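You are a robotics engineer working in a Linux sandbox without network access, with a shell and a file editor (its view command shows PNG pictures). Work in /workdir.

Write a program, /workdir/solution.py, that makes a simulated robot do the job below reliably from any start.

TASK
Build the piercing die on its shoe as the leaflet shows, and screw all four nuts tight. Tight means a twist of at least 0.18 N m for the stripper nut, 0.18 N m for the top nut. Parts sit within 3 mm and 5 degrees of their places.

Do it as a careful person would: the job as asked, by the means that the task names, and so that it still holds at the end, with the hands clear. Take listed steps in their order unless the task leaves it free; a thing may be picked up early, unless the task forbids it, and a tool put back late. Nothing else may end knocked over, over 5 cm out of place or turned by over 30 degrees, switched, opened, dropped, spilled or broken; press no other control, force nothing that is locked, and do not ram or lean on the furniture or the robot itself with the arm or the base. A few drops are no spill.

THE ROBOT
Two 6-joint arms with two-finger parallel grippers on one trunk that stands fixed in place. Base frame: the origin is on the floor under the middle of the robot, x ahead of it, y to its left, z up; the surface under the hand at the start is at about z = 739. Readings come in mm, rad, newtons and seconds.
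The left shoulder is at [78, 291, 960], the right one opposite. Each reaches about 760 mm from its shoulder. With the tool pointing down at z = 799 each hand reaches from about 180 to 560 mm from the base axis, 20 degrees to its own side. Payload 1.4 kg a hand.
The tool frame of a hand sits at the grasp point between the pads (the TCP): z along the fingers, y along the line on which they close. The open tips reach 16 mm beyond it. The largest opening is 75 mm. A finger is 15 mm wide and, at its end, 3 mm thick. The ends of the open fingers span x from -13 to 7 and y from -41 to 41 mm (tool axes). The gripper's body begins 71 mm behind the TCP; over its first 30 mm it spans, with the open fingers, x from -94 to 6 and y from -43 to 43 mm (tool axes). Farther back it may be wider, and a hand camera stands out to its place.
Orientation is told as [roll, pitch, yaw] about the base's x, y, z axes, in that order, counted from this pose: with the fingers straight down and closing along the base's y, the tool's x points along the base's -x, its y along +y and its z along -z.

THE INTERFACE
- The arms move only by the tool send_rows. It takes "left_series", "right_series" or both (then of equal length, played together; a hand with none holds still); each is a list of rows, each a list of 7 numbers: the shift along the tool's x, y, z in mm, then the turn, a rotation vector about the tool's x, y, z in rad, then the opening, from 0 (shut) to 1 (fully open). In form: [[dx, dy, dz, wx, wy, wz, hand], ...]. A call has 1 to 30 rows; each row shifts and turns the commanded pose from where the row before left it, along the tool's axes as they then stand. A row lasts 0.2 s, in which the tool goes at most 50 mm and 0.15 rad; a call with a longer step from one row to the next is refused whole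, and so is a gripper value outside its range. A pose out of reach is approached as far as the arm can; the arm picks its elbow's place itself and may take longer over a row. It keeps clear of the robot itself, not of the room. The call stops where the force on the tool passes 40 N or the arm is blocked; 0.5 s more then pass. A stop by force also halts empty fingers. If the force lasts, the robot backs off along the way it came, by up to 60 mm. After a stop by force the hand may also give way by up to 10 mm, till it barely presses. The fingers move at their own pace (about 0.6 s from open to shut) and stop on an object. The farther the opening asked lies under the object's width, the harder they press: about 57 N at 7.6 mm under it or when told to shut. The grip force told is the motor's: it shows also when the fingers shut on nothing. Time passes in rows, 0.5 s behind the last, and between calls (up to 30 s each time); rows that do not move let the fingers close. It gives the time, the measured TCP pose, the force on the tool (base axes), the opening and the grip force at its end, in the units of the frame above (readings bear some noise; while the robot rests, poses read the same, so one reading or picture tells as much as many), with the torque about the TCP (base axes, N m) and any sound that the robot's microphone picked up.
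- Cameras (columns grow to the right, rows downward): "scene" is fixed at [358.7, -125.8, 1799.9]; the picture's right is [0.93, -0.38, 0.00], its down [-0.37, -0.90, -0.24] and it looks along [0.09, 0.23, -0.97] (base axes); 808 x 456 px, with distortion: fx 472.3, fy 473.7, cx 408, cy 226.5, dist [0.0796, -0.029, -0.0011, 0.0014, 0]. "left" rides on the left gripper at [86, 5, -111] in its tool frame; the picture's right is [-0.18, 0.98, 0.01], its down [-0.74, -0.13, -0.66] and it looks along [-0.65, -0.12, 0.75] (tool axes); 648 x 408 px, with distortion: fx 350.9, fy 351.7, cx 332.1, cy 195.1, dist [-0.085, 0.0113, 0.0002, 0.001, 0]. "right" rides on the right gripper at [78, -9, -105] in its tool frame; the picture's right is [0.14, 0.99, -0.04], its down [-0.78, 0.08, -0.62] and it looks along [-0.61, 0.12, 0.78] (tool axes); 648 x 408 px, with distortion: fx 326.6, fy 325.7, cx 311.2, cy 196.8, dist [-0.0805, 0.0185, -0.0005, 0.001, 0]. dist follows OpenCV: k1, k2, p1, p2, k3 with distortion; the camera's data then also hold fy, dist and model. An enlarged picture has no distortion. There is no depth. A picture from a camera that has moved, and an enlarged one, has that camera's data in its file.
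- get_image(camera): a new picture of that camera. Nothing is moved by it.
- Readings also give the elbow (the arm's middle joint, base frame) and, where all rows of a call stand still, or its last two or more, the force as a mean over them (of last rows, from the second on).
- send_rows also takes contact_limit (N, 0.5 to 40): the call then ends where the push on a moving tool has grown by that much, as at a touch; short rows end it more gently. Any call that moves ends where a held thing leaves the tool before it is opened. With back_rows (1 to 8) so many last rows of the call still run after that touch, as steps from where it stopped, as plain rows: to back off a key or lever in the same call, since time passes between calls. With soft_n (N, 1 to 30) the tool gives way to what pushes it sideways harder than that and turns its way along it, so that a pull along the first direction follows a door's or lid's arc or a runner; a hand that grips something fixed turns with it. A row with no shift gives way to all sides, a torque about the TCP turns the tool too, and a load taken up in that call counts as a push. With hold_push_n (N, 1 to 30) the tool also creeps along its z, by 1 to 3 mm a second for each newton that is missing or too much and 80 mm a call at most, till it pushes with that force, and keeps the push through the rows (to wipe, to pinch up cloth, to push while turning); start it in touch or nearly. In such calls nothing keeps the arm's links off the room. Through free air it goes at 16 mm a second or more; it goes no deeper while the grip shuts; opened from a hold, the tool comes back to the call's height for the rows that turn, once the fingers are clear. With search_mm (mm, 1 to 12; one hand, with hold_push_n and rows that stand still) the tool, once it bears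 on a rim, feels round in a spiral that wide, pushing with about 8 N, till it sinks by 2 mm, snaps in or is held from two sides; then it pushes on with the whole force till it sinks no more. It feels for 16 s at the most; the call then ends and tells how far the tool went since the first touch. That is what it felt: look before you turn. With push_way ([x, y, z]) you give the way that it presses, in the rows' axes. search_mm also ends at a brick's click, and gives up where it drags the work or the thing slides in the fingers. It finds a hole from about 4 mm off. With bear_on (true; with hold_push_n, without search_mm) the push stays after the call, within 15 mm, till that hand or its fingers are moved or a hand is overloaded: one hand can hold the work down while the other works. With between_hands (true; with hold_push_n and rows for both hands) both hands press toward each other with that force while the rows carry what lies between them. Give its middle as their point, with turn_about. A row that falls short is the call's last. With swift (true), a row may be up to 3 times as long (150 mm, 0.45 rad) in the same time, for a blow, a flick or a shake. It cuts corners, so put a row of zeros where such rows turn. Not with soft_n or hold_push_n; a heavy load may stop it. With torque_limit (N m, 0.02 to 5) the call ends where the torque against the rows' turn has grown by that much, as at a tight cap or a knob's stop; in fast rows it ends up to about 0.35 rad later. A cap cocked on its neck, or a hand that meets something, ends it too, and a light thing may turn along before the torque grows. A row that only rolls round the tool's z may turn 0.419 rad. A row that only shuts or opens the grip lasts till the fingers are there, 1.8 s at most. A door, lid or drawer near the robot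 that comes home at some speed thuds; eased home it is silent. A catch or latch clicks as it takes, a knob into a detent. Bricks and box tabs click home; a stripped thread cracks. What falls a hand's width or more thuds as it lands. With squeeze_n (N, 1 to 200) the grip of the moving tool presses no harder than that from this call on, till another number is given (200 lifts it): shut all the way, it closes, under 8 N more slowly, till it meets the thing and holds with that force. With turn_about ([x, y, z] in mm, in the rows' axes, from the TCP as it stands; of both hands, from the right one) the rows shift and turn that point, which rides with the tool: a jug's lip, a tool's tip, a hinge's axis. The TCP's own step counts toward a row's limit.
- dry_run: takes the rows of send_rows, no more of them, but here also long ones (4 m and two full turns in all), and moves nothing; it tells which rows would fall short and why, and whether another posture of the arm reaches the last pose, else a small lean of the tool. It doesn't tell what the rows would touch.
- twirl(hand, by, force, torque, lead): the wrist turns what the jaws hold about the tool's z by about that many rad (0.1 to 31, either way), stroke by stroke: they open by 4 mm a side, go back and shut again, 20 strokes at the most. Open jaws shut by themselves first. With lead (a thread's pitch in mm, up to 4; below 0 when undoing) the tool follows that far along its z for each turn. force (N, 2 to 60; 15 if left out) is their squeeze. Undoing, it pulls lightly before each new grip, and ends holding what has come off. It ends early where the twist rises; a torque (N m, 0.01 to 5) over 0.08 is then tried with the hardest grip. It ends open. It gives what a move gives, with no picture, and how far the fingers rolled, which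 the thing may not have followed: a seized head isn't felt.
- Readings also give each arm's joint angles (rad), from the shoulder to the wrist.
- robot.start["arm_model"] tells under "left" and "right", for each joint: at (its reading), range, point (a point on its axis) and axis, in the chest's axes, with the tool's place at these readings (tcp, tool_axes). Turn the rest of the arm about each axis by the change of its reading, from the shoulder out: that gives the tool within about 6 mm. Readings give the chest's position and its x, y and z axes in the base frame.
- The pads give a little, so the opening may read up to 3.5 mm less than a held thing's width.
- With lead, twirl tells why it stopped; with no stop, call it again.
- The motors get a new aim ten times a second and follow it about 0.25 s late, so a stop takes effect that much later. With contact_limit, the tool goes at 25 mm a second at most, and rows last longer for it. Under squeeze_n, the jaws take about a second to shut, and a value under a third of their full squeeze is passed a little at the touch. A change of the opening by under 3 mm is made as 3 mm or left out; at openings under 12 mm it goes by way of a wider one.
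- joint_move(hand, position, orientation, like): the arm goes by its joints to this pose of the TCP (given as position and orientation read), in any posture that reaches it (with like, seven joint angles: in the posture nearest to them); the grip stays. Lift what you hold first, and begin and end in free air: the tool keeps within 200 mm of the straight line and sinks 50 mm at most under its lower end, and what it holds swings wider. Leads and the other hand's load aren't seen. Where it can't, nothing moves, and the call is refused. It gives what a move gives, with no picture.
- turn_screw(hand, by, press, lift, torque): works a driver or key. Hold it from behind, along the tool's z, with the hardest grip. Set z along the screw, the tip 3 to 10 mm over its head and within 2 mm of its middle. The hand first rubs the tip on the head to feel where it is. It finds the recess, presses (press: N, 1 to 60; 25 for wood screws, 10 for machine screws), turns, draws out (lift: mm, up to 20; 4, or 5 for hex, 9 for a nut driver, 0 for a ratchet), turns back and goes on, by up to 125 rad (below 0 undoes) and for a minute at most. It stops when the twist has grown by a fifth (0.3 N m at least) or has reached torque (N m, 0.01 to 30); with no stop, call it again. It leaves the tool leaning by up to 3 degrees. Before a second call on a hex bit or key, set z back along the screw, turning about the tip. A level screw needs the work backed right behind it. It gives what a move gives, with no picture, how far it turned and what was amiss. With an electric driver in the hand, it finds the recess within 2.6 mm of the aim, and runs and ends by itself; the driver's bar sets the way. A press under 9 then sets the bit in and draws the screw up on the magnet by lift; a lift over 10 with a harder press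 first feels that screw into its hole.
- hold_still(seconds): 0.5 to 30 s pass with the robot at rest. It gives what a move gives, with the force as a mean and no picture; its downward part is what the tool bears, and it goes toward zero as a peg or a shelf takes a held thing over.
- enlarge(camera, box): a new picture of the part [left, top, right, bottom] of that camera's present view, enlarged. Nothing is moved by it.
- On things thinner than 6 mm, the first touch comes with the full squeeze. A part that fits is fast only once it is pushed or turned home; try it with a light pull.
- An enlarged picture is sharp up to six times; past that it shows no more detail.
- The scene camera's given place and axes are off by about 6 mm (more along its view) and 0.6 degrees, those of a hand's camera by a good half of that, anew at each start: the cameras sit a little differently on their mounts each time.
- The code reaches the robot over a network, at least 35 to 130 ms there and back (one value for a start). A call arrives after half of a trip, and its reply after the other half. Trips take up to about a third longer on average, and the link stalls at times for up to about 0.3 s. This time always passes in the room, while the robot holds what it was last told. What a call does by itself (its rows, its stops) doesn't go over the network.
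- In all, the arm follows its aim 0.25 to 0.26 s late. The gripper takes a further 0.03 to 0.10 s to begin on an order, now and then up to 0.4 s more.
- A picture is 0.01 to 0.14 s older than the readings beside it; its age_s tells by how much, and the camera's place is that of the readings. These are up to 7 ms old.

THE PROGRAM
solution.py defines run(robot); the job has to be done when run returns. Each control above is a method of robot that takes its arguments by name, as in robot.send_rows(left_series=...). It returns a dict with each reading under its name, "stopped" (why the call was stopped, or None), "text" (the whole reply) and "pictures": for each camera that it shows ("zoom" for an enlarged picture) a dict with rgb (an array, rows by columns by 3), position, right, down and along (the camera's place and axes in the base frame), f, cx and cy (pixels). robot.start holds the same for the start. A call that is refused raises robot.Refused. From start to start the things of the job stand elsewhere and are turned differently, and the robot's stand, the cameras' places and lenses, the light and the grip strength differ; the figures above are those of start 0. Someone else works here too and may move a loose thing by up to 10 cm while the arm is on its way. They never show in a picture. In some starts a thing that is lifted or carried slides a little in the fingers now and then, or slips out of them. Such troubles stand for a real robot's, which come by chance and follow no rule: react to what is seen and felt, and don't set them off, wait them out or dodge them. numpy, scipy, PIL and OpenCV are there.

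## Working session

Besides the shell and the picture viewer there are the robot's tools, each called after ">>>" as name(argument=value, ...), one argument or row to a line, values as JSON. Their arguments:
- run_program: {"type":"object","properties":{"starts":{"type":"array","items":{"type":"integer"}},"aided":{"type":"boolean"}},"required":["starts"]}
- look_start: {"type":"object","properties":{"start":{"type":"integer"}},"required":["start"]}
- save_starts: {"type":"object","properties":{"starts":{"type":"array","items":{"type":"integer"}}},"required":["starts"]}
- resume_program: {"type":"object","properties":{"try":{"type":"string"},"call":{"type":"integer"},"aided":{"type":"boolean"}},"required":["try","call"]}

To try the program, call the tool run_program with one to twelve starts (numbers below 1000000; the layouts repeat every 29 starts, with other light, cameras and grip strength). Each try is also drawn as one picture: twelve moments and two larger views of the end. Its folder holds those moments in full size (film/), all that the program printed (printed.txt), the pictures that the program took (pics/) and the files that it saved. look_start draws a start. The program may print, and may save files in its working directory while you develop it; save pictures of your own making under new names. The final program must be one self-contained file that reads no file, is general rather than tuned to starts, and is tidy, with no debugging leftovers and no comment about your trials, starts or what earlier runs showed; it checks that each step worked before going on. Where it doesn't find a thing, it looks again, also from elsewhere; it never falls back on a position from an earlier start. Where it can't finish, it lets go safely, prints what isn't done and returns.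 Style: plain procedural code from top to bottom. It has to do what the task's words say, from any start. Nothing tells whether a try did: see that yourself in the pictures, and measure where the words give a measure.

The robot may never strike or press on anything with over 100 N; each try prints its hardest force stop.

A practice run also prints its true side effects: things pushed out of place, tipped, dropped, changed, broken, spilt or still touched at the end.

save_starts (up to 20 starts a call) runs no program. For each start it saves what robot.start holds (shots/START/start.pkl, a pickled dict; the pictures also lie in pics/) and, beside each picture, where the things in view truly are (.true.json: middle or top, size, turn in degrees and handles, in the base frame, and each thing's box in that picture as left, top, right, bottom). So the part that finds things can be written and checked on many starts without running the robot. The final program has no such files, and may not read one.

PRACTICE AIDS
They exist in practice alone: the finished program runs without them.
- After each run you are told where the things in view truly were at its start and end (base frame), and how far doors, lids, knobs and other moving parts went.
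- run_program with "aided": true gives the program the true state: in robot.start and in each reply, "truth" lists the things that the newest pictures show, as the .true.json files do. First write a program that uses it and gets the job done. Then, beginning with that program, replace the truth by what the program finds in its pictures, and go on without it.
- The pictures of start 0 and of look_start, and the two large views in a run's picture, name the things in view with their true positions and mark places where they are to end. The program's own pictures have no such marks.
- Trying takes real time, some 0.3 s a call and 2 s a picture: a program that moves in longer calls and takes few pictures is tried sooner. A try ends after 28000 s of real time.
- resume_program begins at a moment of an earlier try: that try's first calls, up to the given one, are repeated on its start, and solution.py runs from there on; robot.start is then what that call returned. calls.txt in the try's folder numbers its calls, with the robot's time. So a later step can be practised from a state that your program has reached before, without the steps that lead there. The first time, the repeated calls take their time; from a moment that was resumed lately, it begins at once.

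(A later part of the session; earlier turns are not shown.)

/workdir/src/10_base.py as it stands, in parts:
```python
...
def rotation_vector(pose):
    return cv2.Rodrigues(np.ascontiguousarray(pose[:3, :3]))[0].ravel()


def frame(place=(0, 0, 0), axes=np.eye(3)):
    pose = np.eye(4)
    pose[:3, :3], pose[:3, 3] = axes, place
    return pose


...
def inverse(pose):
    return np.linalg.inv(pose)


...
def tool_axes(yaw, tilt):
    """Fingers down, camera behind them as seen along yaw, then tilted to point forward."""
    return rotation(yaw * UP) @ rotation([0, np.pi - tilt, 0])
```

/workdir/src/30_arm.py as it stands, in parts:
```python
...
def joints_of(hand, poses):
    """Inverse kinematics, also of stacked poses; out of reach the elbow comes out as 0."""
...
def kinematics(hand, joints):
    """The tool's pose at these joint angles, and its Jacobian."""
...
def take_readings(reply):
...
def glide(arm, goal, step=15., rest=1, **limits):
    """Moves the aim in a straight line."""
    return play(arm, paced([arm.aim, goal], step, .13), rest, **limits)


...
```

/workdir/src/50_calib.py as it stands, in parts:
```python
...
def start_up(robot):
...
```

```bash
cd /workdir && R=$(ls -d runs/* | tail -1); echo $R; grep -v ' fit ' $R/log.txt | cut -c1-230
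```

```text
runs/018_start4
[68 0] GRASP die button right 5.53 0.0 19.49
[81 104] opening 18.3 force [-1.3  0.9 -1.9] hold err [-0.07  0.2   0.66  0.16 -0.45 -0.  ]
[85 112]   peck 0 -7.0 [ 1.6 -1.2  9.3  0.3 -0.5  0.6] [-1. -0.  0.]
[88 115]   peck 1 7.0 [ 0.1 -1.6 -0.6  0.1  0.3  0.5] [-3. -3. 11.]
[91 118]   peck 2 7.55 [-1.5 -0.4 -0.7  0.   0.7  0.4] [-3. -4. 11.]
[94 121]   peck 3 8.07 [-0.   2.8 -0.6  0.1  0.1  0.2] [-3. -4. 11.]
[97 124]   peck 4 8.53 [-1.4 -0.8 -0.4 -0.3  0.3  0.2] [-3. -4. 11.]
[100 128]   peck 5 8.97 [ 1.2  1.  -0.6  0.  -0.1  0.1] [-1. -2. 11.]
[103 131]   peck 6 9.55 [ 0.2 -1.2 -0.3 -0.2  0.1 -0. ] [-0. -2. 14.]
[106 134]   peck 7 9.17 [-0.2  0.1 -3.4  0.3 -0.4  0.1] [-4. -4.  8.]
[106 134]   home [-0.1  0.2  4.5  0.3 -0.4  0.1] [-4. -4.  8.]
[107 136]   home [-1.5  0.8 -1.2  0.3  0.2  0.2] [-1. -4. 16.]
[108 138]   home [-1.8  0.3 -2.3  0.6  0.4  0. ] [ 1. -3. 24.]
[109 139]   home [-1.8  0.3 -2.8  0.5  0.6 -0. ] [-2. -6. 27.]
[110 140]   home [-2.5  0.4 -3.9  0.4  0.8 -0. ] [-2. -7. 28.]
[111 142]   home [-3.9 -0.7 -5.   0.3  1.   0.1] [-0. -5. 30.]
[112 143]   home [-4.1 -0.9 -8.   0.1  1.2  0.1] [-2. -7. 30.]
[113 145]   home [-5.  -1.9 -9.2  0.1  1.2  0.1] [-2. -6. 30.]
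[114 146]   home [-5.3 -2.2 -9.8 -0.1  1.5  0. ] [-4. -8. 32.]
[116 146]   home [ 0.3  0.2  0.3  0.6  1.1 -0.3]
[123 155] RESULT die button [11.91 -0.13 14.37] 0.38 [([426.0, 54.0, 753.0], [746.0, 761.0], 0, -143.0), ([406.0, -117.0, 739.0], [731.0, 747.0], 0, -174.0)] [([427.0, 42.0, 755.0], [731.0, 779.0], 0, 96.0)]
[123 155] CHECKPOINT die_button12 call 123
[123 155] GRASP die button right 5.34 0.0 19.49
[132 164] opening 18.3 force [ 1.2  0.8 -1.5] hold err [ 0.1   0.06 -0.96 -0.23 -0.65  0.  ]
[136 169]   peck 0 -7.0 [-0.8  2.1  8.9 -0.1 -0.7  0.9] [-1. -1.  1.]
[139 171]   peck 1 7.0 [-2.3 -0.2 -0.2  0.8  1.   0.1] [ 1.  0. 10.]
[142 174]   peck 2 7.98 [-1.2  3.5 -0.3  0.3  0.1  0.7] [-2. -2.  7.]
[145 178]   peck 3 9.74 [-1.   3.6  0.2  1.1  0.4  0.5] [-3.  1.  9.]
[148 181]   peck 4 10.82 [-0.1 -5.6 -0.3 -0.5  0.3  0. ] [ 1. -1. 15.]
[151 184]   peck 5 10.0 [ 0.3 -3.5  4.1 -1.1 -0.2  0.5] [-1. -2. 18.]
[154 188]   peck 6 8.34 [ 2.2  4.5  0.9  0.2 -0.8  0.7] [-0. -1. 10.]
[157 191]   peck 7 9.27 [-2.2 -0.2 -0.6  0.1  0.3  0.4] [-4. -3.  8.]
[160 194]   peck 8 10.61 [-2.5  0.4 -0.6  0.3  0.7  0.3] [-1. -2. 11.]
[163 198]   peck 9 10.96 [-2.8  1.6 -0.5  0.6  0.7  0.5] [ 1.  1. 13.]
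[166 201]   peck 10 10.71 [-1.6 -1.9 -0.7 -0.4  0.3  0.5] [-3. -2. 13.]
[169 204]   peck 11 10.56 [-0.6 -4.1 -0.7 -1.   0.3  0.5] [-2. -3. 12.]
[172 208]   peck 12 10.83 [-0.7 -4.1 -0.6 -0.9  0.   0.6] [-2. -3. 12.]
[175 211]   peck 13 11.02 [ 8.8  6.4 -0.7  1.2 -1.7  0.5] [-1. -2. 11.]
[178 215]   peck 14 11.66 [-2.  -0.8 -0.7  0.4 -0.   0.3] [-3. -3. 12.]
[181 218]   peck 15 11.85 [-2.8  0.3 -0.7  0.4  0.5  0.3] [-1. -2. 13.]
[184 222]   peck 16 11.54 [-2.6 -0.2 -0.7  0.3  0.6  0.3] [-1. -2. 12.]
[187 225]   peck 17 11.74 [-1.3 -3.1 -0.7 -0.6  0.4  0.4] [-3. -3. 14.]
[190 229]   peck 18 11.24 [-1.  -3.6 -0.5 -0.9  0.4  0.4] [ 0. -2. 16.]
[193 232]   peck 19 10.23 [ 1.3  4.3  0.6  0.2 -0.7  0.8] [-3. -2. 14.]
[196 235]   peck 20 9.75 [ 2.8  4.8  1.2  0.8 -0.6  0.4] [ 1.  1. 16.]
[199 239]   peck 21 8.74 [-2.  -0.2 -0.8  0.2  0.1  0.3] [-3. -2.  9.]
[202 242]   peck 22 10.07 [-1.2 -2.3 -1.  -0.3  0.2  0.3] [-1. -2. 10.]
[205 246]   peck 23 10.77 [-1.1 -3.1 -1.  -0.5  0.4  0.2] [-2. -2. 11.]
[208 249]   peck 24 11.32 [-2.  -1.5 -1.  -0.2  1.   0.2] [-1. -2. 13.]
[208 249]   home [-1.9 -1.4  6.8 -0.2  1.   0.2] [-1. -2. 13.]
[209 251]   home [-3.4 -0.4  5.5  0.5  1.5  0.3] [ 0. -3. 23.]
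[210 252]   home [-3.7 -0.4  4.7  0.8  1.6  0.4] [-0. -4. 25.]
[211 254]   home [-4.2 -0.4  3.9  0.8  2.   0.4] [-1. -5. 28.]
[212 255]   home [-5.3 -1.1  2.3  0.7  2.1  0.4] [-1. -5. 29.]
[213 256]   home [-5.7 -1.   0.2  0.6  2.3  0.4] [-3. -8. 30.]
[214 258]   home [-6.8 -1.8 -1.1  0.4  2.6  0.4] [-1. -7. 30.]
[215 259]   home [-6.9 -2.  -1.7  0.3  2.7  0.3] [-2. -8. 32.]
[217 259]   home [-1.9 -0.7  7.   0.9  2.1  0.1]
[224 269] RESULT die button [-9.58 -8.04 16.07] 1.07 [([426.0, 54.0, 753.0], [745.0, 761.0], 0, -143.0), ([430.0, 32.0, 758.0], [744.0, 772.0], 35, 169.0)] [([427.0, 42.0, 755.0], [731.0, 779.0], 0, 96.0)]
[224 269] CHECKPOINT die_button-12 call 224
[224 269] GRASP strip guide left 2.41 0.0 43.32
[238 286] opening 42.6 force [ 0.3 -0.2 -2.3] hold err [ 0.91 -0.37 -1.1   0.2   0.81 -0.34]
[242 292]   peck 0 -7.0 [ 2.9  0.3  7.5  0.4 -0.4  1.2] [-0.  0.  1.]
[245 295]   peck 1 6.0 [-0.2 -0.2 -5.6 -0.3 -0.1  0.1] [-0.  0.  1.]
[245 295]   home [-0.1 -0.2 20.3 -0.3 -0.1  0.1] [-0.  0.  1.]
[246 297]   home [-0.7  0.2  7.1 -0.4  0.   0.1] [-0.  0.  0.]
[247 298]   home [-0.3  0.2  1.2 -0.3  0.1  0.1] [-3.  2.  0.]
[248 300]   home [-0.7 -0.  -1.  -0.2  0.1  0. ] [ 1. -1.  6.]
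[249 302]   home [-0.9  0.4 -1.5 -0.1  0.1  0. ] [ 2. -2. 11.]
[251 302]   home [-0.4 -0.5 -0.8 -0.1  0.2 -0.1]
[257 308] RESULT strip guide [36.6  -0.03 21.98] 2.26 [([423.0, 78.0, 758.0], [753.0, 764.0], 0, -84.0), ([484.0, 347.0, 737.0], [731.0, 742.0], 0, -67.0)] [([427.0, 42.0, 755.0], [731.0, 779.0], 0, 96.0)]
[257 308] CHECKPOINT strip_guide36 call 257
[257 308] GRASP strip guide left 2.45 0.0 43.32
[267 318] opening 42.6 force [ 0.7  0.  -1.8] hold err [-0.16  0.22  0.03  0.21 -0.34 -0.26]
[271 324]   peck 0 -7.0 [-3.2 -0.2 11.4 -0.   0.6 -0.9] [0. 0. 1.]
[274 326]   peck 1 6.0 [ 1.  -1.  -7.5 -0.2 -0.2 -0.4] [-1.  0.  1.]
[274 326]   home [ 1.  -0.9 18.4 -0.2 -0.2 -0.4] [-1.  0.  1.]
[275 329]   home [ 0.9 -0.4  5.  -0.1 -0.1 -0.3] [-2.  1.  1.]
[276 330]   home [ 0.5 -0.3 -0.1 -0.1 -0.1 -0.3] [ 3. -3.  5.]
[277 332]   home [ 0.5  0.4 -1.   0.  -0.  -0.2] [ 1. -2.  8.]
[278 333]   home [ 0.3  0.4 -1.4 -0.1 -0.2 -0.1] [ 2. -3. 11.]
[280 333]   home [ 0.4 -0.6 -0.6 -0.2 -0.3 -0.1]
[285 338] RESULT strip guide [-35.89  -0.24  22.17] 0.3 [([423.0, 78.0, 758.0], [753.0, 764.0], 0, -84.0), ([431.0, 7.0, 758.0], [753.0, 764.0], 0, -84.0)] [([427.0, 42.0, 755.0], [731.0, 779.0], 0, 96.0)]
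[285 338] CHECKPOINT strip_guide-36 call 285
[285 338] GRASP stripper plate right 0.75 15.0 43.32
[297 354] opening 42.9 force [ 0.3  0.1 -4.1] hold err [ 0.19 -0.1  -0.96 -0.3   0.28  0.35]
[301 359]   peck 0 -7.0 [-3.2  0.7 11.7 -0.2 -0.4 -0. ] [ 0.  0. -1.]
[304 362]   peck 1 6.0 [-2.4  1.7  0.8 -0.1  0.3 -0.1] [-1. -1.  6.]
[307 365]   peck 2 6.91 [ 0.2  0.6 -6.4  0.  -0.1  0.1] [-0. -0. -1.]
[307 365]   home [ 0.3  0.6  8.6  0.  -0.1  0.1] [-0. -0. -1.]
[308 367]   home [-0.7  0.4  4.9  0.  -0.1  0.1] [2. 2. 8.]
[309 368]   home [-0.5  0.   4.3  0.   0.   0.1] [-4. -2.  8.]
[310 370]   home [-0.3  0.   3.7 -0.1  0.1 -0. ] [-5. -3. 11.]
[312 370]   home [-0.2  0.4  5.1 -0.2  0.1  0.1]
[319 377] RESULT stripper plate [ 0.12  0.44 37.67] 6.15 [([427.0, 43.0, 772.0], [763.0, 781.0], 6, 96.0)] [([427.0, 42.0, 755.0], [731.0, 779.0], 0, 96.0)]
[319 377] CHECKPOINT stripper_plate0 call 319
[319 377] Traceback (most recent call last):
  File "<string>", line 73, in run
  File "solution.py", line 12, in run
    arm,g,seat,ref=bring(of('stripper nut')[1],STEPS[3],36,sink=.7,push=6)
                   ~~~~~^^^^^^^^^^^^^^^^^^^^^^^^^^^^^^^^^^^^^^^^^^^^^^^^^^
  File "<string>", line 9, in bring
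AttributeError: 'NoneType' object has no attribute 'arm'

[319 377] end cpu 5.55 wall 600.67
```

```bash
cd /workdir && grep -E '^\[(10[4-6]|11[4-9]|12[0-3]) ' runs/018_start4/log.txt | cut -c1-150; cat > solution.py <<'E'
SRC='/workdir/src'
exec(open('/workdir/dev/hooks.py').read());exec(open('/workdir/tmp/exp.py').read())
@guarded
def run(robot):
    start_up(robot)
    for h,s in(('left',1),('right',-1)):
        glide(arms[h],frame([420,170*s,900],tool_axes(-.3*s,.15)),30)
    q0={h:joints_of(h,arms[h].aim) for h in HANDS};cur={h:q0[h].copy() for h in HANDS};data=[]
    def go(dqs,tag):
        S={}
        for h in HANDS:
            rows=[]
            for dq in dqs:
                st=inverse(kinematics(h,cur[h])[0])@kinematics(h,q0[h]+dq)[0];cur[h]=q0[h]+dq
                rows.append(np.r_[st[:3,3],rotation_vector(st),1].tolist())
            S[h+'_series']=rows
        r=robot.send_rows(**S);take_readings(r)
        data.append((tag,r['clock'],dqs[-1],[joints_of(h,arms[h].reading)-q0[h] for h in HANDS],[r[h+'_joint angles'] for h in HANDS],[np.r_[arms[h].force,arms[h].torque] for h in HANDS]))
    d=np.array([.0015,.0015,.0015,.004,.004,.004])
    for n in list(range(0,10))+list(range(10,-10,-1))+list(range(-10,1)): go([n*d],'stair')
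    for i in range(4): go([0*d]*5,'rest')
    rng=np.random.default_rng(1)
    A=np.array([.012,.015,.015,.04,.04,.04])
    for i in range(8):
        c=rng.normal(size=6)*d*2
        go([c+A*a for a in(1,1,.6,.3,0)],'oneside')
    for i in range(8):
        c=rng.normal(size=6)*d*2
        go([c+A*a*(-1)**j for j,a in enumerate(np.linspace(1.3,0,12))],'dither')
    for i in range(8):
        c=rng.normal(size=6)*d*2
        go([c+A*a for a in(1,1.5,1.5,0)],'jump')
    pickle.dump(data,open('data.pkl','wb'))
E
```

```text
[105 134]    fit [19] shoe share 0.75 251 d [ 1.04 -0.78  1.13 -0.29  0.3  -0.15]
[106 134]    fit [20] die button share 0.75 50 d [ 0.33 -0.18  0.11  0.03 -0.13  0.  ]
[106 134]   peck 7 9.17 [-0.2  0.1 -3.4  0.3 -0.4  0.1] [-4. -4.  8.]
[106 134]   home [-0.1  0.2  4.5  0.3 -0.4  0.1] [-4. -4.  8.]
[114 146]   home [-5.3 -2.2 -9.8 -0.1  1.5  0. ] [-4. -8. 32.]
[115 146]    fit [21] shoe share 0.76 253 d [-5.65 -2.5  -9.99 -1.05  0.76  0.25]
[116 146]    fit [22] die button share 0.74 48 d [-0.04 -0.26 -0.07  0.01 -0.12  0.  ]
[116 146]   home [ 0.3  0.2  0.3  0.6  1.1 -0.3]
[122 155]    fit [23] shoe share 0.7 273 d [ 5.53  4.21 12.26 -0.19  0.14 -0.15]
[123 155]    fit [24] die button share 0.8 74 d [ 0.14 -0.06  0.36  0.02 -0.38  0.  ]
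[123 155] RESULT die button [11.91 -0.13 14.37] 0.38 [([426.0, 54.0, 753.0], [746.0, 761.0], 0, -143.0), ([406.0, -117.0, 739.0], [731.0, 747.0], 0, -
[123 155] CHECKPOINT die_button12 call 123
[123 155] GRASP die button right 5.34 0.0 19.49
```

>>> run_program(
  starts=[4,7],
)

```text
start 4: the program ran to its end; ended at 56 s after 56 calls; force stops 0; side effects: none; picture: runs/019_start4/film.png
truly, at the start (base frame, mm): die shoe middle [427.0, 42.0, 755.0], turned 96.0 degrees; stripper plate middle [328.0, -196.0, 750.0], turned 60.0 degrees; punch plate middle [523.0, 45.0, 748.0], turned 94.0 degrees; backing plate middle [384.0, 267.0, 741.0], turned -107.0 degrees; die button middle [444.0, -175.0, 739.0], turned 21.0 degrees; strip guide middle [314.0, 115.0, 737.0], turned 12.0 degrees; guide pillar middle [586.0, 318.0, 784.0], turned 145.0 degrees; die spring middle [526.0, 491.0, 756.0], turned 158.0 degrees; headed punch middle [545.0, -127.0, 768.0], turned -109.0 degrees; die button middle [406.0, -117.0, 739.0], turned -174.0 degrees; strip guide middle [484.0, 347.0, 737.0], turned -67.0 degrees; guide pillar middle [585.0, 265.0, 784.0], turned 51.0 degrees; die spring middle [634.0, 78.0, 756.0], turned 178.0 degrees; headed punch middle [544.0, -176.0, 768.0], turned -78.0 degrees; stripper nut middle [517.0, 193.0, 738.0], turned 101.0 degrees; top nut middle [262.0, 275.0, 738.0], turned -151.0 degrees
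truly, at the end (base frame, mm): die shoe middle [427.0, 42.0, 755.0], turned 96.0 degrees; stripper plate middle [328.0, -196.0, 750.0], turned 60.0 degrees; punch plate middle [523.0, 45.0, 748.0], turned 94.0 degrees; backing plate middle [384.0, 267.0, 741.0], turned -107.0 degrees; die button middle [444.0, -175.0, 739.0], turned 21.0 degrees; strip guide middle [314.0, 115.0, 737.0], turned 12.0 degrees; guide pillar middle [586.0, 318.0, 784.0], turned 145.0 degrees; die spring middle [526.0, 491.0, 756.0], turned 158.0 degrees; headed punch middle [545.0, -127.0, 768.0], turned -109.0 degrees; die button middle [406.0, -117.0, 739.0], turned -174.0 degrees; strip guide middle [484.0, 347.0, 737.0], turned -67.0 degrees; guide pillar middle [585.0, 265.0, 784.0], turned 51.0 degrees; die spring middle [634.0, 78.0, 756.0], turned 178.0 degrees; headed punch middle [544.0, -176.0, 768.0], turned -78.0 degrees; stripper nut middle [517.0, 193.0, 738.0], turned 101.0 degrees; top nut middle [262.0, 275.0, 738.0], turned -151.0 degrees
EXC Refused: row 2 steps farther than a row can; nothing moved

start 7: the program ran to its end; ended at 56 s after 56 calls; force stops 0; side effects: none; picture: runs/019_start7/film.png
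truly, at the start (base frame, mm): die shoe middle [418.0, 79.0, 760.0], turned 173.0 degrees; stripper plate middle [411.0, 193.0, 755.0], turned -73.0 degrees; punch plate middle [536.0, 138.0, 753.0], turned 106.0 degrees; backing plate middle [423.0, -136.0, 746.0], turned 48.0 degrees; die button middle [356.0, -14.0, 744.0], turned -29.0 degrees; strip guide middle [307.0, 212.0, 742.0], turned -45.0 degrees; guide pillar middle [556.0, 409.0, 788.0], turned -98.0 degrees; die spring middle [306.0, 377.0, 761.0], turned 24.0 degrees; headed punch middle [536.0, -92.0, 772.0], turned -174.0 degrees; die button middle [333.0, -180.0, 744.0], turned -94.0 degrees; strip guide middle [274.0, 318.0, 742.0], turned 74.0 degrees; guide pillar middle [577.0, 362.0, 788.0], turned 148.0 degrees; die spring middle [292.0, -123.0, 761.0], turned 122.0 degrees; headed punch middle [552.0, -137.0, 772.0], turned 166.0 degrees; stripper nut middle [294.0, 66.0, 743.0], turned -1.0 degrees; top nut middle [236.0, 515.0, 743.0], turned 79.0 degrees
truly, at the end (base frame, mm): die shoe middle [418.0, 79.0, 760.0], turned 173.0 degrees; stripper plate middle [411.0, 193.0, 755.0], turned -73.0 degrees; punch plate middle [536.0, 138.0, 753.0], turned 106.0 degrees; backing plate middle [423.0, -136.0, 746.0], turned 48.0 degrees; die button middle [356.0, -14.0, 744.0], turned -29.0 degrees; strip guide middle [307.0, 212.0, 742.0], turned -45.0 degrees; guide pillar middle [556.0, 409.0, 788.0], turned -98.0 degrees; die spring middle [306.0, 377.0, 761.0], turned 24.0 degrees; headed punch middle [536.0, -92.0, 772.0], turned -174.0 degrees; die button middle [333.0, -180.0, 744.0], turned -94.0 degrees; strip guide middle [274.0, 318.0, 742.0], turned 74.0 degrees; guide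 pillar middle [577.0, 362.0, 788.0], turned 148.0 degrees; die spring middle [292.0, -123.0, 761.0], turned 122.0 degrees; headed punch middle [552.0, -137.0, 772.0], turned 166.0 degrees; stripper nut middle [294.0, 66.0, 743.0], turned -1.0 degrees; top nut middle [236.0, 515.0, 743.0], turned 79.0 degrees
EXC Refused: row 2 steps farther than a row can; nothing moved
```

```bash
cd /workdir && python3 -c "import matplotlib; print(matplotlib.__version__)"; cat > tmp/j.py <<'E'
import pickle,numpy as np,cv2,sys,glob
R=sorted(glob.glob('/workdir/runs/%s_*'%sys.argv[1]))
im=np.full((6*170,1900,3),255,np.uint8)
col=[(255,0,0),(0,0,255),(0,160,0),(200,0,200)]
for ri,r in enumerate(R):
    data=pickle.load(open(r+'/data.pkl','rb'));n=len(data)
    for h in range(2):
        for j in range(6):
            s=(70/.018 if j<3 else 70/.045)
            x=20+np.arange(n)*1860//n
            c=np.array([d[2][j] for d in data]);m=np.array([d[3][h][j] for d in data])
            st=np.array([d[0]=='stair' for d in data])
            m=np.where(st,m,m-c);c=c*st
            cv2.polylines(im,[np.c_[x,170*j+85-c*s].astype(np.int32)],False,(0,0,0))
            cv2.polylines(im,[np.c_[x,170*j+85-m*s].astype(np.int32)],False,col[2*ri+h],1,cv2.LINE_AA)
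        for tag in dict.fromkeys(d[0] for d in data):
            e=np.array([d[3][h]-d[2] for d in data if d[0]==tag])*1000
            print(r[-7:],h,tag,e.mean(0).round(1),e.std(0).round(1))
for i,d in enumerate(data):
    if i==0 or d[0]!=data[i-1][0]: cv2.line(im,(x[i],0),(x[i],1020),(180,180,180));cv2.putText(im,d[0],(x[i],12),0,.5,0)
cv2.imwrite('/workdir/tmp/a.png',im)
E
python3 tmp/j.py 019
```

```text
Traceback (most recent call last):
  File "<string>", line 1, in <module>
    import matplotlib; print(matplotlib.__version__)
    ^^^^^^^^^^^^^^^^^
ModuleNotFoundError: No module named 'matplotlib'
Traceback (most recent call last):
  File "/workdir/tmp/j.py", line 6, in <module>
    data=pickle.load(open(r+'/data.pkl','rb'));n=len(data)
                     ~~~~^^^^^^^^^^^^^^^^^^^^
FileNotFoundError: [Errno 2] No such file or directory: '/workdir/runs/019_start4/data.pkl'
```

View /workdir/tmp/a.png

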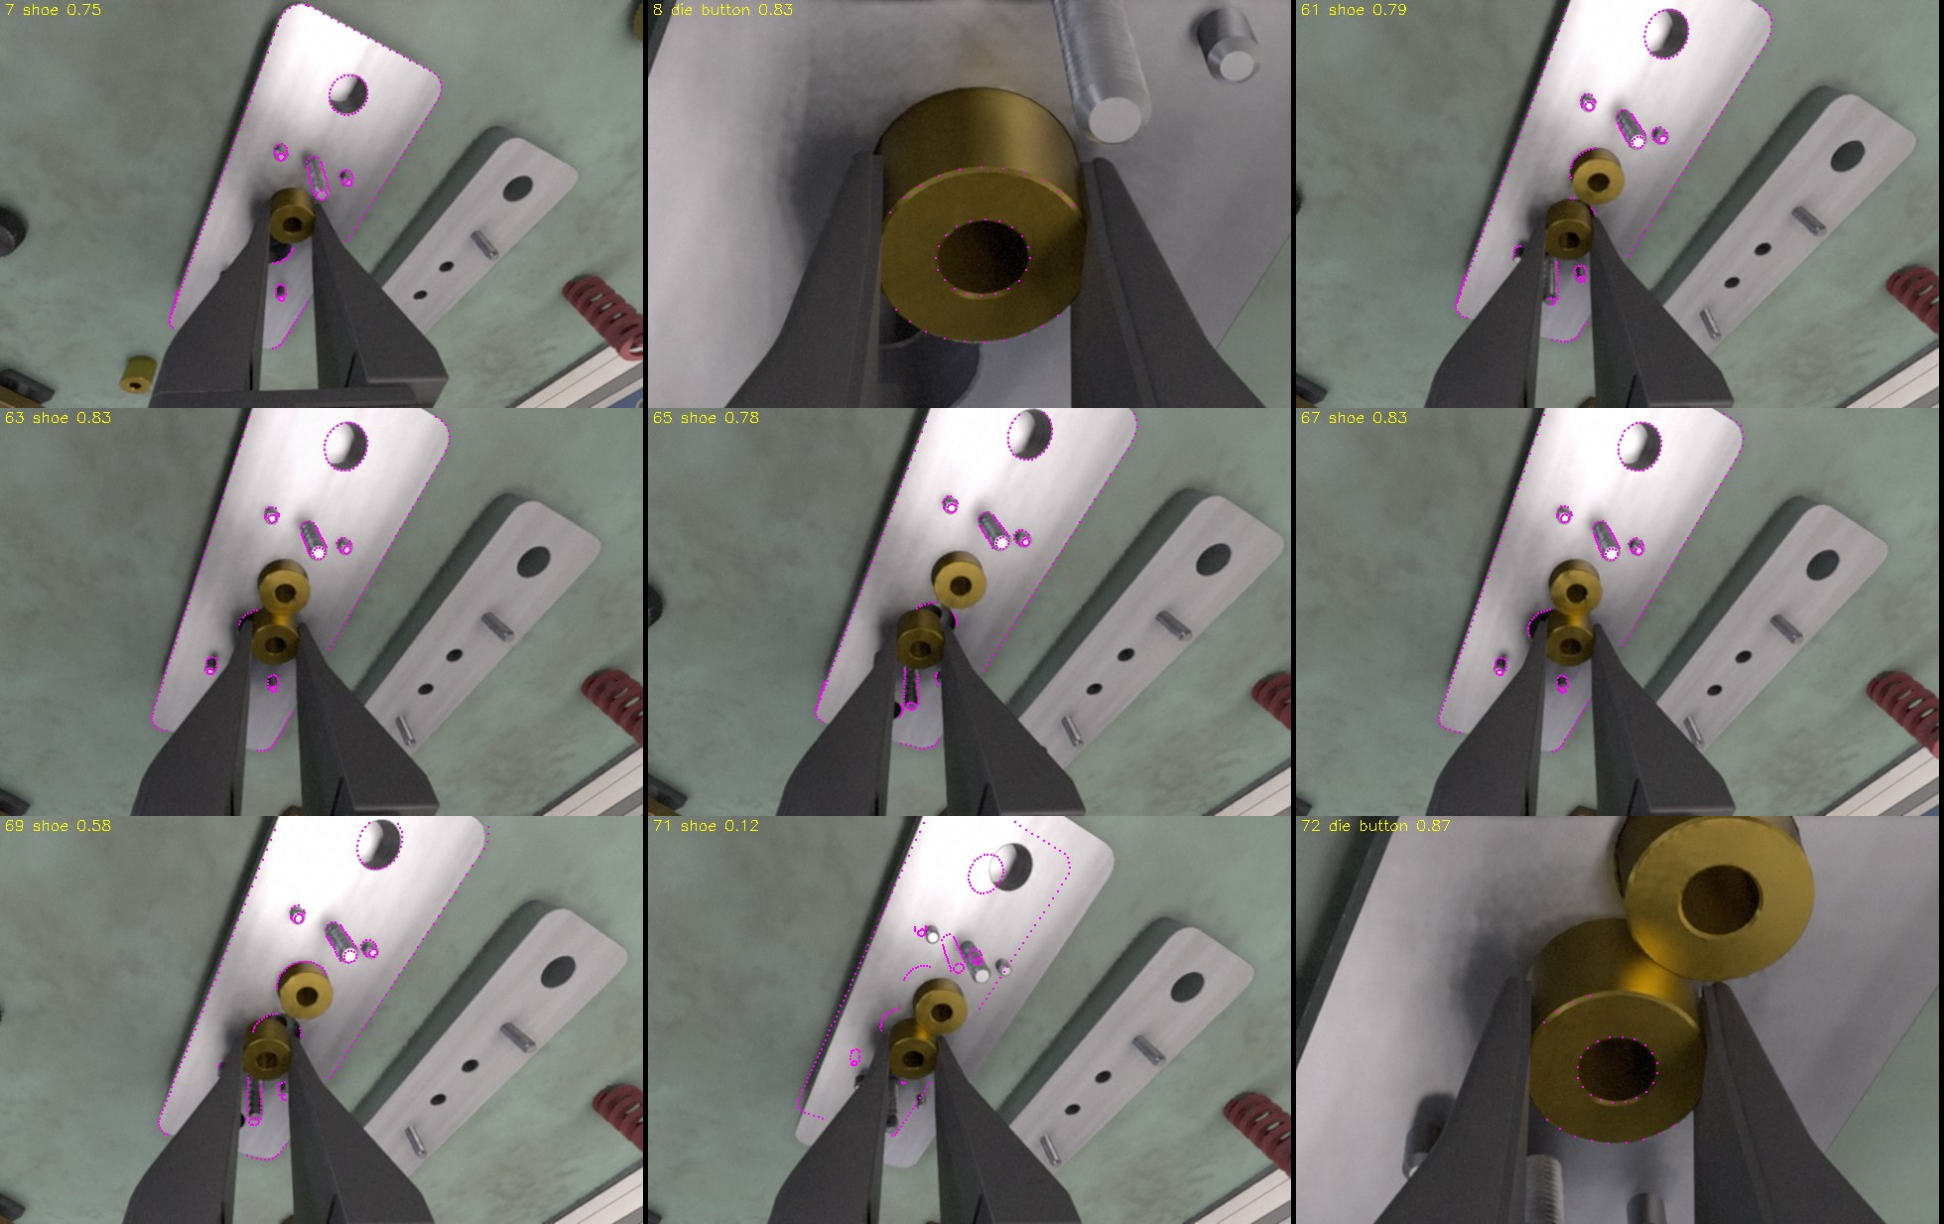

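```bash
cd /workdir && sed -i 's/A=np.array(\[.012,.015,.015,.04,.04,.04\])/A=np.array([.012,-.015,.015,-.03,-.03,.03])/; s/for a in(1,1.5,1.5,0)/for a in(1,1.5,1.5,0)/' solution.py
```

```text
(no output)
```

>>> run_program(
  starts=[4,7],
  aided=true,
)

```text
start 4: the program ran to its end; ended at 91 s after 71 calls; force stops 0; side effects: none; picture: runs/020_start4/film.png
truly, at the start (base frame, mm): die shoe middle [427.0, 42.0, 755.0], turned 96.0 degrees; stripper plate middle [328.0, -196.0, 750.0], turned 60.0 degrees; punch plate middle [523.0, 45.0, 748.0], turned 94.0 degrees; backing plate middle [384.0, 267.0, 741.0], turned -107.0 degrees; die button middle [444.0, -175.0, 739.0], turned 21.0 degrees; strip guide middle [314.0, 115.0, 737.0], turned 12.0 degrees; guide pillar middle [586.0, 318.0, 784.0], turned 145.0 degrees; die spring middle [526.0, 491.0, 756.0], turned 158.0 degrees; headed punch middle [545.0, -127.0, 768.0], turned -109.0 degrees; die button middle [406.0, -117.0, 739.0], turned -174.0 degrees; strip guide middle [484.0, 347.0, 737.0], turned -67.0 degrees; guide pillar middle [585.0, 265.0, 784.0], turned 51.0 degrees; die spring middle [634.0, 78.0, 756.0], turned 178.0 degrees; headed punch middle [544.0, -176.0, 768.0], turned -78.0 degrees; stripper nut middle [517.0, 193.0, 738.0], turned 101.0 degrees; top nut middle [262.0, 275.0, 738.0], turned -151.0 degrees
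truly, at the end (base frame, mm): die shoe middle [427.0, 42.0, 755.0], turned 96.0 degrees; stripper plate middle [328.0, -196.0, 750.0], turned 60.0 degrees; punch plate middle [523.0, 45.0, 748.0], turned 94.0 degrees; backing plate middle [384.0, 267.0, 741.0], turned -107.0 degrees; die button middle [444.0, -175.0, 739.0], turned 21.0 degrees; strip guide middle [314.0, 115.0, 737.0], turned 12.0 degrees; guide pillar middle [586.0, 318.0, 784.0], turned 145.0 degrees; die spring middle [526.0, 491.0, 756.0], turned 158.0 degrees; headed punch middle [545.0, -127.0, 768.0], turned -109.0 degrees; die button middle [406.0, -117.0, 739.0], turned -174.0 degrees; strip guide middle [484.0, 347.0, 737.0], turned -67.0 degrees; guide pillar middle [585.0, 265.0, 784.0], turned 51.0 degrees; die spring middle [634.0, 78.0, 756.0], turned 178.0 degrees; headed punch middle [544.0, -176.0, 768.0], turned -78.0 degrees; stripper nut middle [517.0, 193.0, 738.0], turned 101.0 degrees; top nut middle [262.0, 275.0, 738.0], turned -151.0 degrees

start 7: the program ran to its end; ended at 90 s after 71 calls; force stops 0; side effects: none; picture: runs/020_start7/film.png
truly, at the start (base frame, mm): die shoe middle [418.0, 79.0, 760.0], turned 173.0 degrees; stripper plate middle [411.0, 193.0, 755.0], turned -73.0 degrees; punch plate middle [536.0, 138.0, 753.0], turned 106.0 degrees; backing plate middle [423.0, -136.0, 746.0], turned 48.0 degrees; die button middle [356.0, -14.0, 744.0], turned -29.0 degrees; strip guide middle [307.0, 212.0, 742.0], turned -45.0 degrees; guide pillar middle [556.0, 409.0, 788.0], turned -98.0 degrees; die spring middle [306.0, 377.0, 761.0], turned 24.0 degrees; headed punch middle [536.0, -92.0, 772.0], turned -174.0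 degrees; die button middle [333.0, -180.0, 744.0], turned -94.0 degrees; strip guide middle [274.0, 318.0, 742.0], turned 74.0 degrees; guide pillar middle [577.0, 362.0, 788.0], turned 148.0 degrees; die spring middle [292.0, -123.0, 761.0], turned 122.0 degrees; headed punch middle [552.0, -137.0, 772.0], turned 166.0 degrees; stripper nut middle [294.0, 66.0, 743.0], turned -1.0 degrees; top nut middle [236.0, 515.0, 743.0], turned 79.0 degrees
truly, at the end (base frame, mm): die shoe middle [418.0, 79.0, 760.0], turned 173.0 degrees; stripper plate middle [411.0, 193.0, 755.0], turned -73.0 degrees; punch plate middle [536.0, 138.0, 753.0], turned 106.0 degrees; backing plate middle [423.0, -136.0, 746.0], turned 48.0 degrees; die button middle [356.0, -14.0, 744.0], turned -29.0 degrees; strip guide middle [307.0, 212.0, 742.0], turned -45.0 degrees; guide pillar middle [556.0, 409.0, 788.0], turned -98.0 degrees; die spring middle [306.0, 377.0, 761.0], turned 24.0 degrees; headed punch middle [536.0, -92.0, 772.0], turned -174.0 degrees; die button middle [333.0, -180.0, 744.0], turned -94.0 degrees; strip guide middle [274.0, 318.0, 742.0], turned 74.0 degrees; guide pillar middle [577.0, 362.0, 788.0], turned 148.0 degrees; die spring middle [292.0, -123.0, 761.0], turned 122.0 degrees; headed punch middle [552.0, -137.0, 772.0], turned 166.0 degrees; stripper nut middle [294.0, 66.0, 743.0], turned -1.0 degrees; top nut middle [236.0, 515.0, 743.0], turned 79.0 degrees
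```

```bash
cd /workdir && python3 tmp/j.py 020
```

```text
_start4 0 stair [-0.5  2.2 -1.   3.9  0.3  1.9] [2.5 4.4 4.  7.2 6.4 7.5]
_start4 0 rest [ 1.6 -2.9 -4.4 -2.  -7.6 -6.6] [0. 0. 0. 0. 0. 0.]
_start4 0 oneside [ 1.6 -2.6 -1.8 -3.6 -7.4 10. ] [1.3 2.7 4.6 3.8 0.8 1.8]
_start4 0 dither [ 0.1  2.2 -3.5  4.6 -1.   0.1] [2.3 1.5 3.  1.9 1.5 1.5]
_start4 0 jump [  0.8  -5.5   5.7 -11.9 -11.4  13.8] [1.6 2.6 3.9 1.5 1.6 3.5]
_start4 1 stair [ 1.   0.8  2.7 -0.2 -1.2 -2.1] [2.1 5.2 4.3 6.4 6.2 8.9]
_start4 1 rest [ -1.   -3.3   4.7  -8.   -7.3 -12.8] [0. 0. 0. 0. 0. 0.]
_start4 1 oneside [  1.9  -4.3   2.2  -7.9 -10.6   8.6] [1.1 2.5 4.5 3.5 1.6 2.4]
_start4 1 dither [ 1.  -0.8  1.6  0.4 -1.5 -0.8] [0.7 2.9 3.2 1.7 0.9 1. ]
_start4 1 jump [  3.8  -8.1   6.3 -12.3 -14.   10.9] [1.5 4.1 6.5 4.  2.2 1.6]
_start7 0 stair [ 0.1  1.6 -1.9  2.6  0.1  1.8] [1.6 4.1 3.7 7.4 6.1 9.1]
_start7 0 rest [-0.2 -5.4  2.7 -3.5 -6.1 -8.7] [0. 0. 0. 0. 0. 0.]
_start7 0 oneside [ 0.7 -1.4 -3.3 -3.2 -7.8 11.1] [0.6 1.6 2.9 2.4 2.  2.1]
_start7 0 dither [-0.2  1.4 -4.   3.5 -1.2 -0.8] [1.2 1.5 2.2 1.7 1.8 1.5]
_start7 0 jump [  1.1  -4.8   0.2  -8.5 -12.9  14.7] [1.4 1.7 2.7 1.6 1.7 1.8]
_start7 1 stair [-0.8 -0.1  1.5  1.8  0.6  0.1] [1.2 4.2 3.7 7.5 8.4 8.1]
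_start7 1 rest [-2.  -1.9 -0.9 -1.8 -6.7 -9.8] [0. 0. 0. 0. 0. 0.]
_start7 1 oneside [ 1.2 -3.7  3.1 -9.3 -7.8 10.9] [0.9 1.7 2.8 2.5 1.9 0.9]
_start7 1 dither [ 1.1 -0.3  2.8  0.2 -0.7 -1.6] [0.6 1.7 2.3 1.6 0.9 1. ]
_start7 1 jump [  3.1  -9.8   8.  -14.2 -13.1  10.6] [0.8 2.9 3.  2.5 1.1 2.3]
```

View /workdir/tmp/a.png

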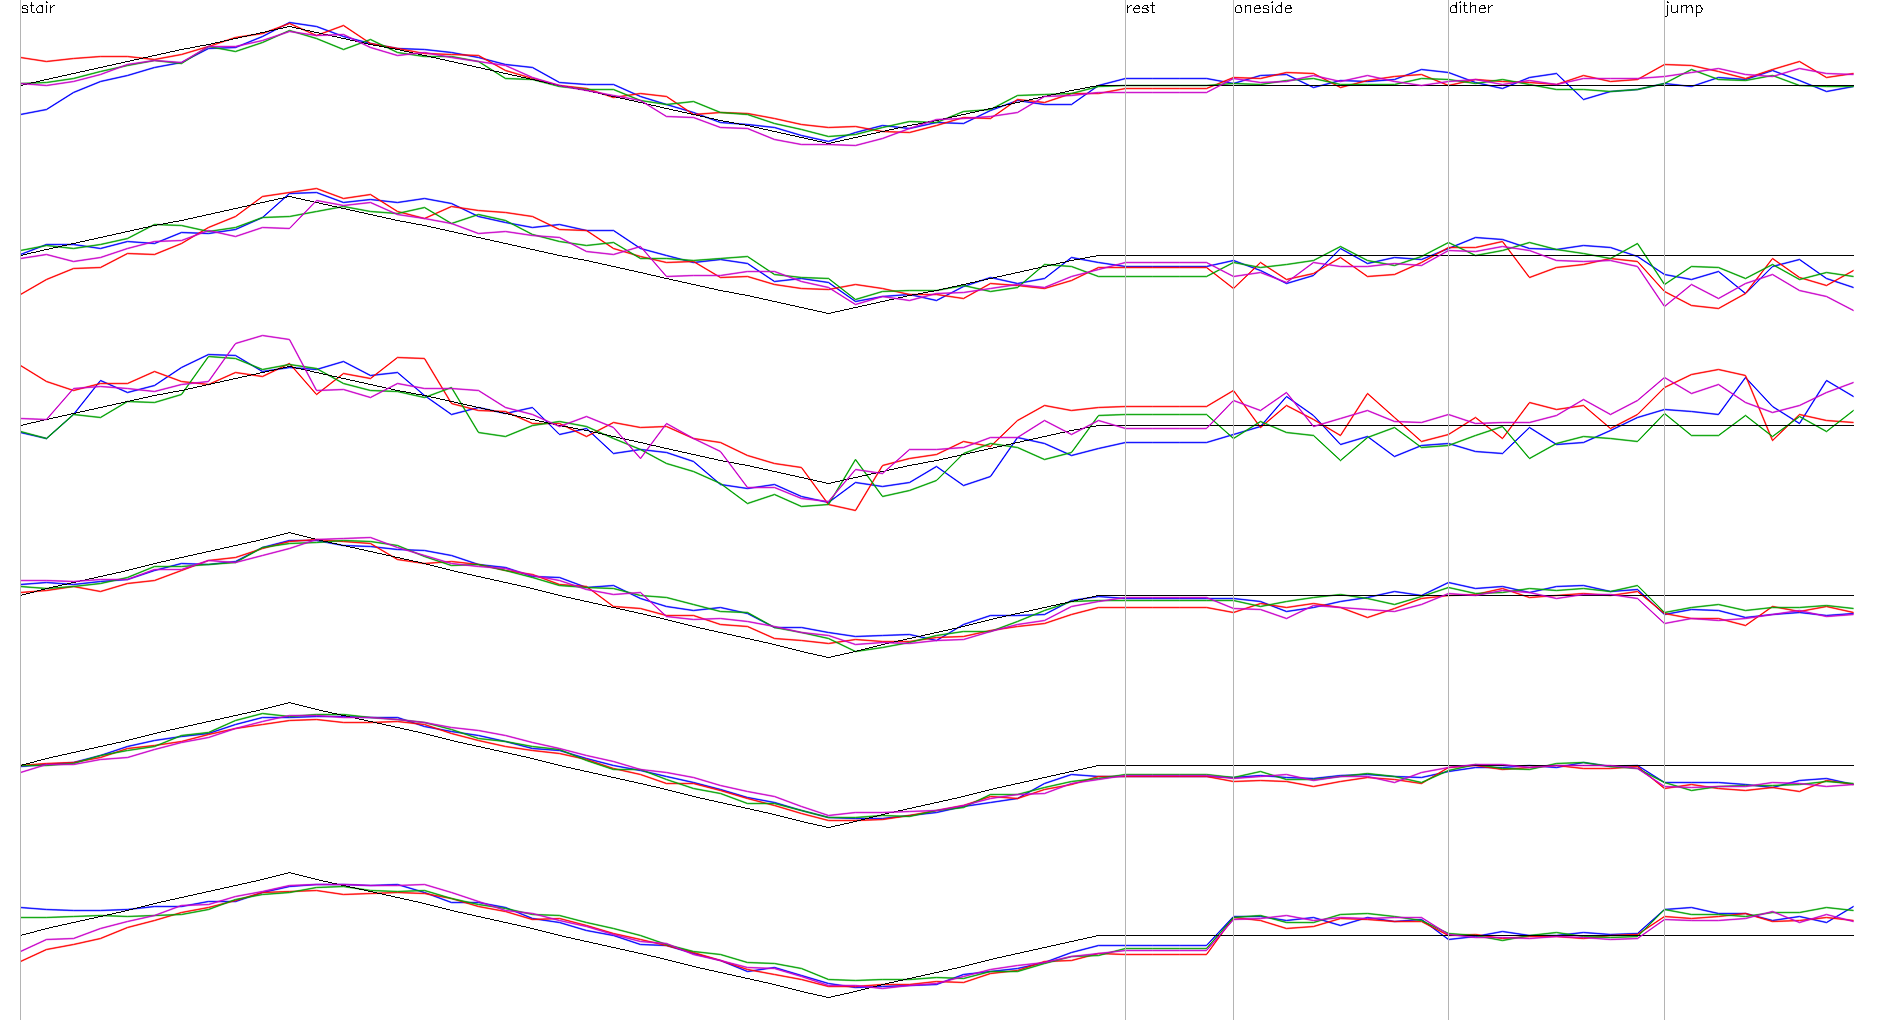

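```bash
cd /workdir && python3 - <<'E'
s=open('solution.py').read()
s=s[:s.index("    d=np.array([.0015")]+'''    d=np.array([1,1,1,1,1,1.])*1e-3
    c=0*d
    for tag,size,rows in(('tiny',.02,1),('small',.1,1),('mid',.4,1),('tinylong',.02,20),('smalllong',.1,10),('midlong',.4,5)):
        for i in range(12):
            go([c+d*size*(j+1) for j in range(rows)],tag);c=c+d*size*rows
    pickle.dump(data,open('data.pkl','wb'))
    for hi,h in enumerate(HANDS):
        J=kinematics(h,q0[h])[1]
        for tag in dict.fromkeys(x[0] for x in data):
            e=np.array([J@(x[3][hi]-x[2]) for x in data if x[0]==tag]);e[:,3:]*=1000
            log(h,tag,'mean',e.mean(0).round(1),'step sd',np.diff(e,axis=0).std(0).round(2))
'''
open('solution.py','w').write(s)
E
```

```text
(no output)
```

>>> run_program(
  starts=[4],
  aided=true,
)

```text
start 4: the program ran to its end; ended at 138 s after 74 calls; force stops 0; side effects: none; picture: runs/021_start4/film.png
truly, at the start (base frame, mm): die shoe middle [427.0, 42.0, 755.0], turned 96.0 degrees; stripper plate middle [328.0, -196.0, 750.0], turned 60.0 degrees; punch plate middle [523.0, 45.0, 748.0], turned 94.0 degrees; backing plate middle [384.0, 267.0, 741.0], turned -107.0 degrees; die button middle [444.0, -175.0, 739.0], turned 21.0 degrees; strip guide middle [314.0, 115.0, 737.0], turned 12.0 degrees; guide pillar middle [586.0, 318.0, 784.0], turned 145.0 degrees; die spring middle [526.0, 491.0, 756.0], turned 158.0 degrees; headed punch middle [545.0, -127.0, 768.0], turned -109.0 degrees; die button middle [406.0, -117.0, 739.0], turned -174.0 degrees; strip guide middle [484.0, 347.0, 737.0], turned -67.0 degrees; guide pillar middle [585.0, 265.0, 784.0], turned 51.0 degrees; die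 spring middle [634.0, 78.0, 756.0], turned 178.0 degrees; headed punch middle [544.0, -176.0, 768.0], turned -78.0 degrees; stripper nut middle [517.0, 193.0, 738.0], turned 101.0 degrees; top nut middle [262.0, 275.0, 738.0], turned -151.0 degrees
truly, at the end (base frame, mm): die shoe middle [427.0, 42.0, 755.0], turned 96.0 degrees; stripper plate middle [328.0, -196.0, 750.0], turned 60.0 degrees; punch plate middle [523.0, 45.0, 748.0], turned 94.0 degrees; backing plate middle [384.0, 267.0, 741.0], turned -107.0 degrees; die button middle [444.0, -175.0, 739.0], turned 21.0 degrees; strip guide middle [314.0, 115.0, 737.0], turned 12.0 degrees; guide pillar middle [586.0, 318.0, 784.0], turned 145.0 degrees; die spring middle [526.0, 491.0, 756.0], turned 158.0 degrees; headed punch middle [545.0, -127.0, 768.0], turned -109.0 degrees; die button middle [406.0, -117.0, 739.0], turned -174.0 degrees; strip guide middle [484.0, 347.0, 737.0], turned -67.0 degrees; guide pillar middle [585.0, 265.0, 784.0], turned 51.0 degrees; die spring middle [634.0, 78.0, 756.0], turned 178.0 degrees; headed punch middle [544.0, -176.0, 768.0], turned -78.0 degrees; stripper nut middle [517.0, 193.0, 738.0], turned 101.0 degrees; top nut middle [262.0, 275.0, 738.0], turned -151.0 degrees
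```

```bash
cd /workdir && cat runs/021_start4/log.txt; python3 tmp/j.py 021 >/dev/null
```

```text
[74 138] left tiny mean [-1.9 -3.7  0.9 -1.7  5.3  8.3] step sd [0. 0. 0. 0. 0. 0.]
[74 138] left small mean [-1.3 -0.9 -0.6 -1.7  6.2  6.2] step sd [0.25 0.52 0.36 0.42 1.1  0.25]
[74 138] left mid mean [-1.1 -0.8 -0.3 -4.1  2.4  0.2] step sd [1.15 0.62 0.93 1.15 3.87 1.87]
[74 138] left tinylong mean [ 0.8 -2.8  2.1 -9.  -9.9 -8.5] step sd [0. 0. 0. 0. 0. 0.]
[74 138] left smalllong mean [ -0.1  -0.6  -1.   -9.3  -6.6 -12.6] step sd [1.05 0.59 0.51 2.24 2.46 1.38]
[74 138] left midlong mean [  1.1   2.2  -3.4  -5.1 -10.5 -22. ] step sd [0.66 0.65 0.52 2.93 2.48 2.84]
[74 138] right tiny mean [ -4.7   1.5   0.7  -0.9   9.8 -10. ] step sd [0. 0. 0. 0. 0. 0.]
[74 138] right small mean [ -2.3  -0.3   0.9   0.1   4.5 -11.3] step sd [0.43 0.37 0.11 0.29 0.99 0.29]
[74 138] right mid mean [ -0.1  -0.6   1.6  -0.3  -2.8 -12. ] step sd [0.62 0.44 0.27 0.73 1.05 2.06]
[74 138] right tinylong mean [  2.2  -1.7   3.1  -2.1 -14.1 -15.4] step sd [0.   0.   0.03 0.01 0.   0.57]
[74 138] right smalllong mean [  3.   -6.6   5.8   0.7 -15.9 -23.3] step sd [0.99 0.59 0.9  2.04 2.77 3.08]
[74 138] right midlong mean [  0.8 -10.1   9.3   3.  -14.8 -26.2] step sd [1.09 0.9  0.85 1.81 3.45 2.73]
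[74 138] end cpu 0.4 wall 86.3
```

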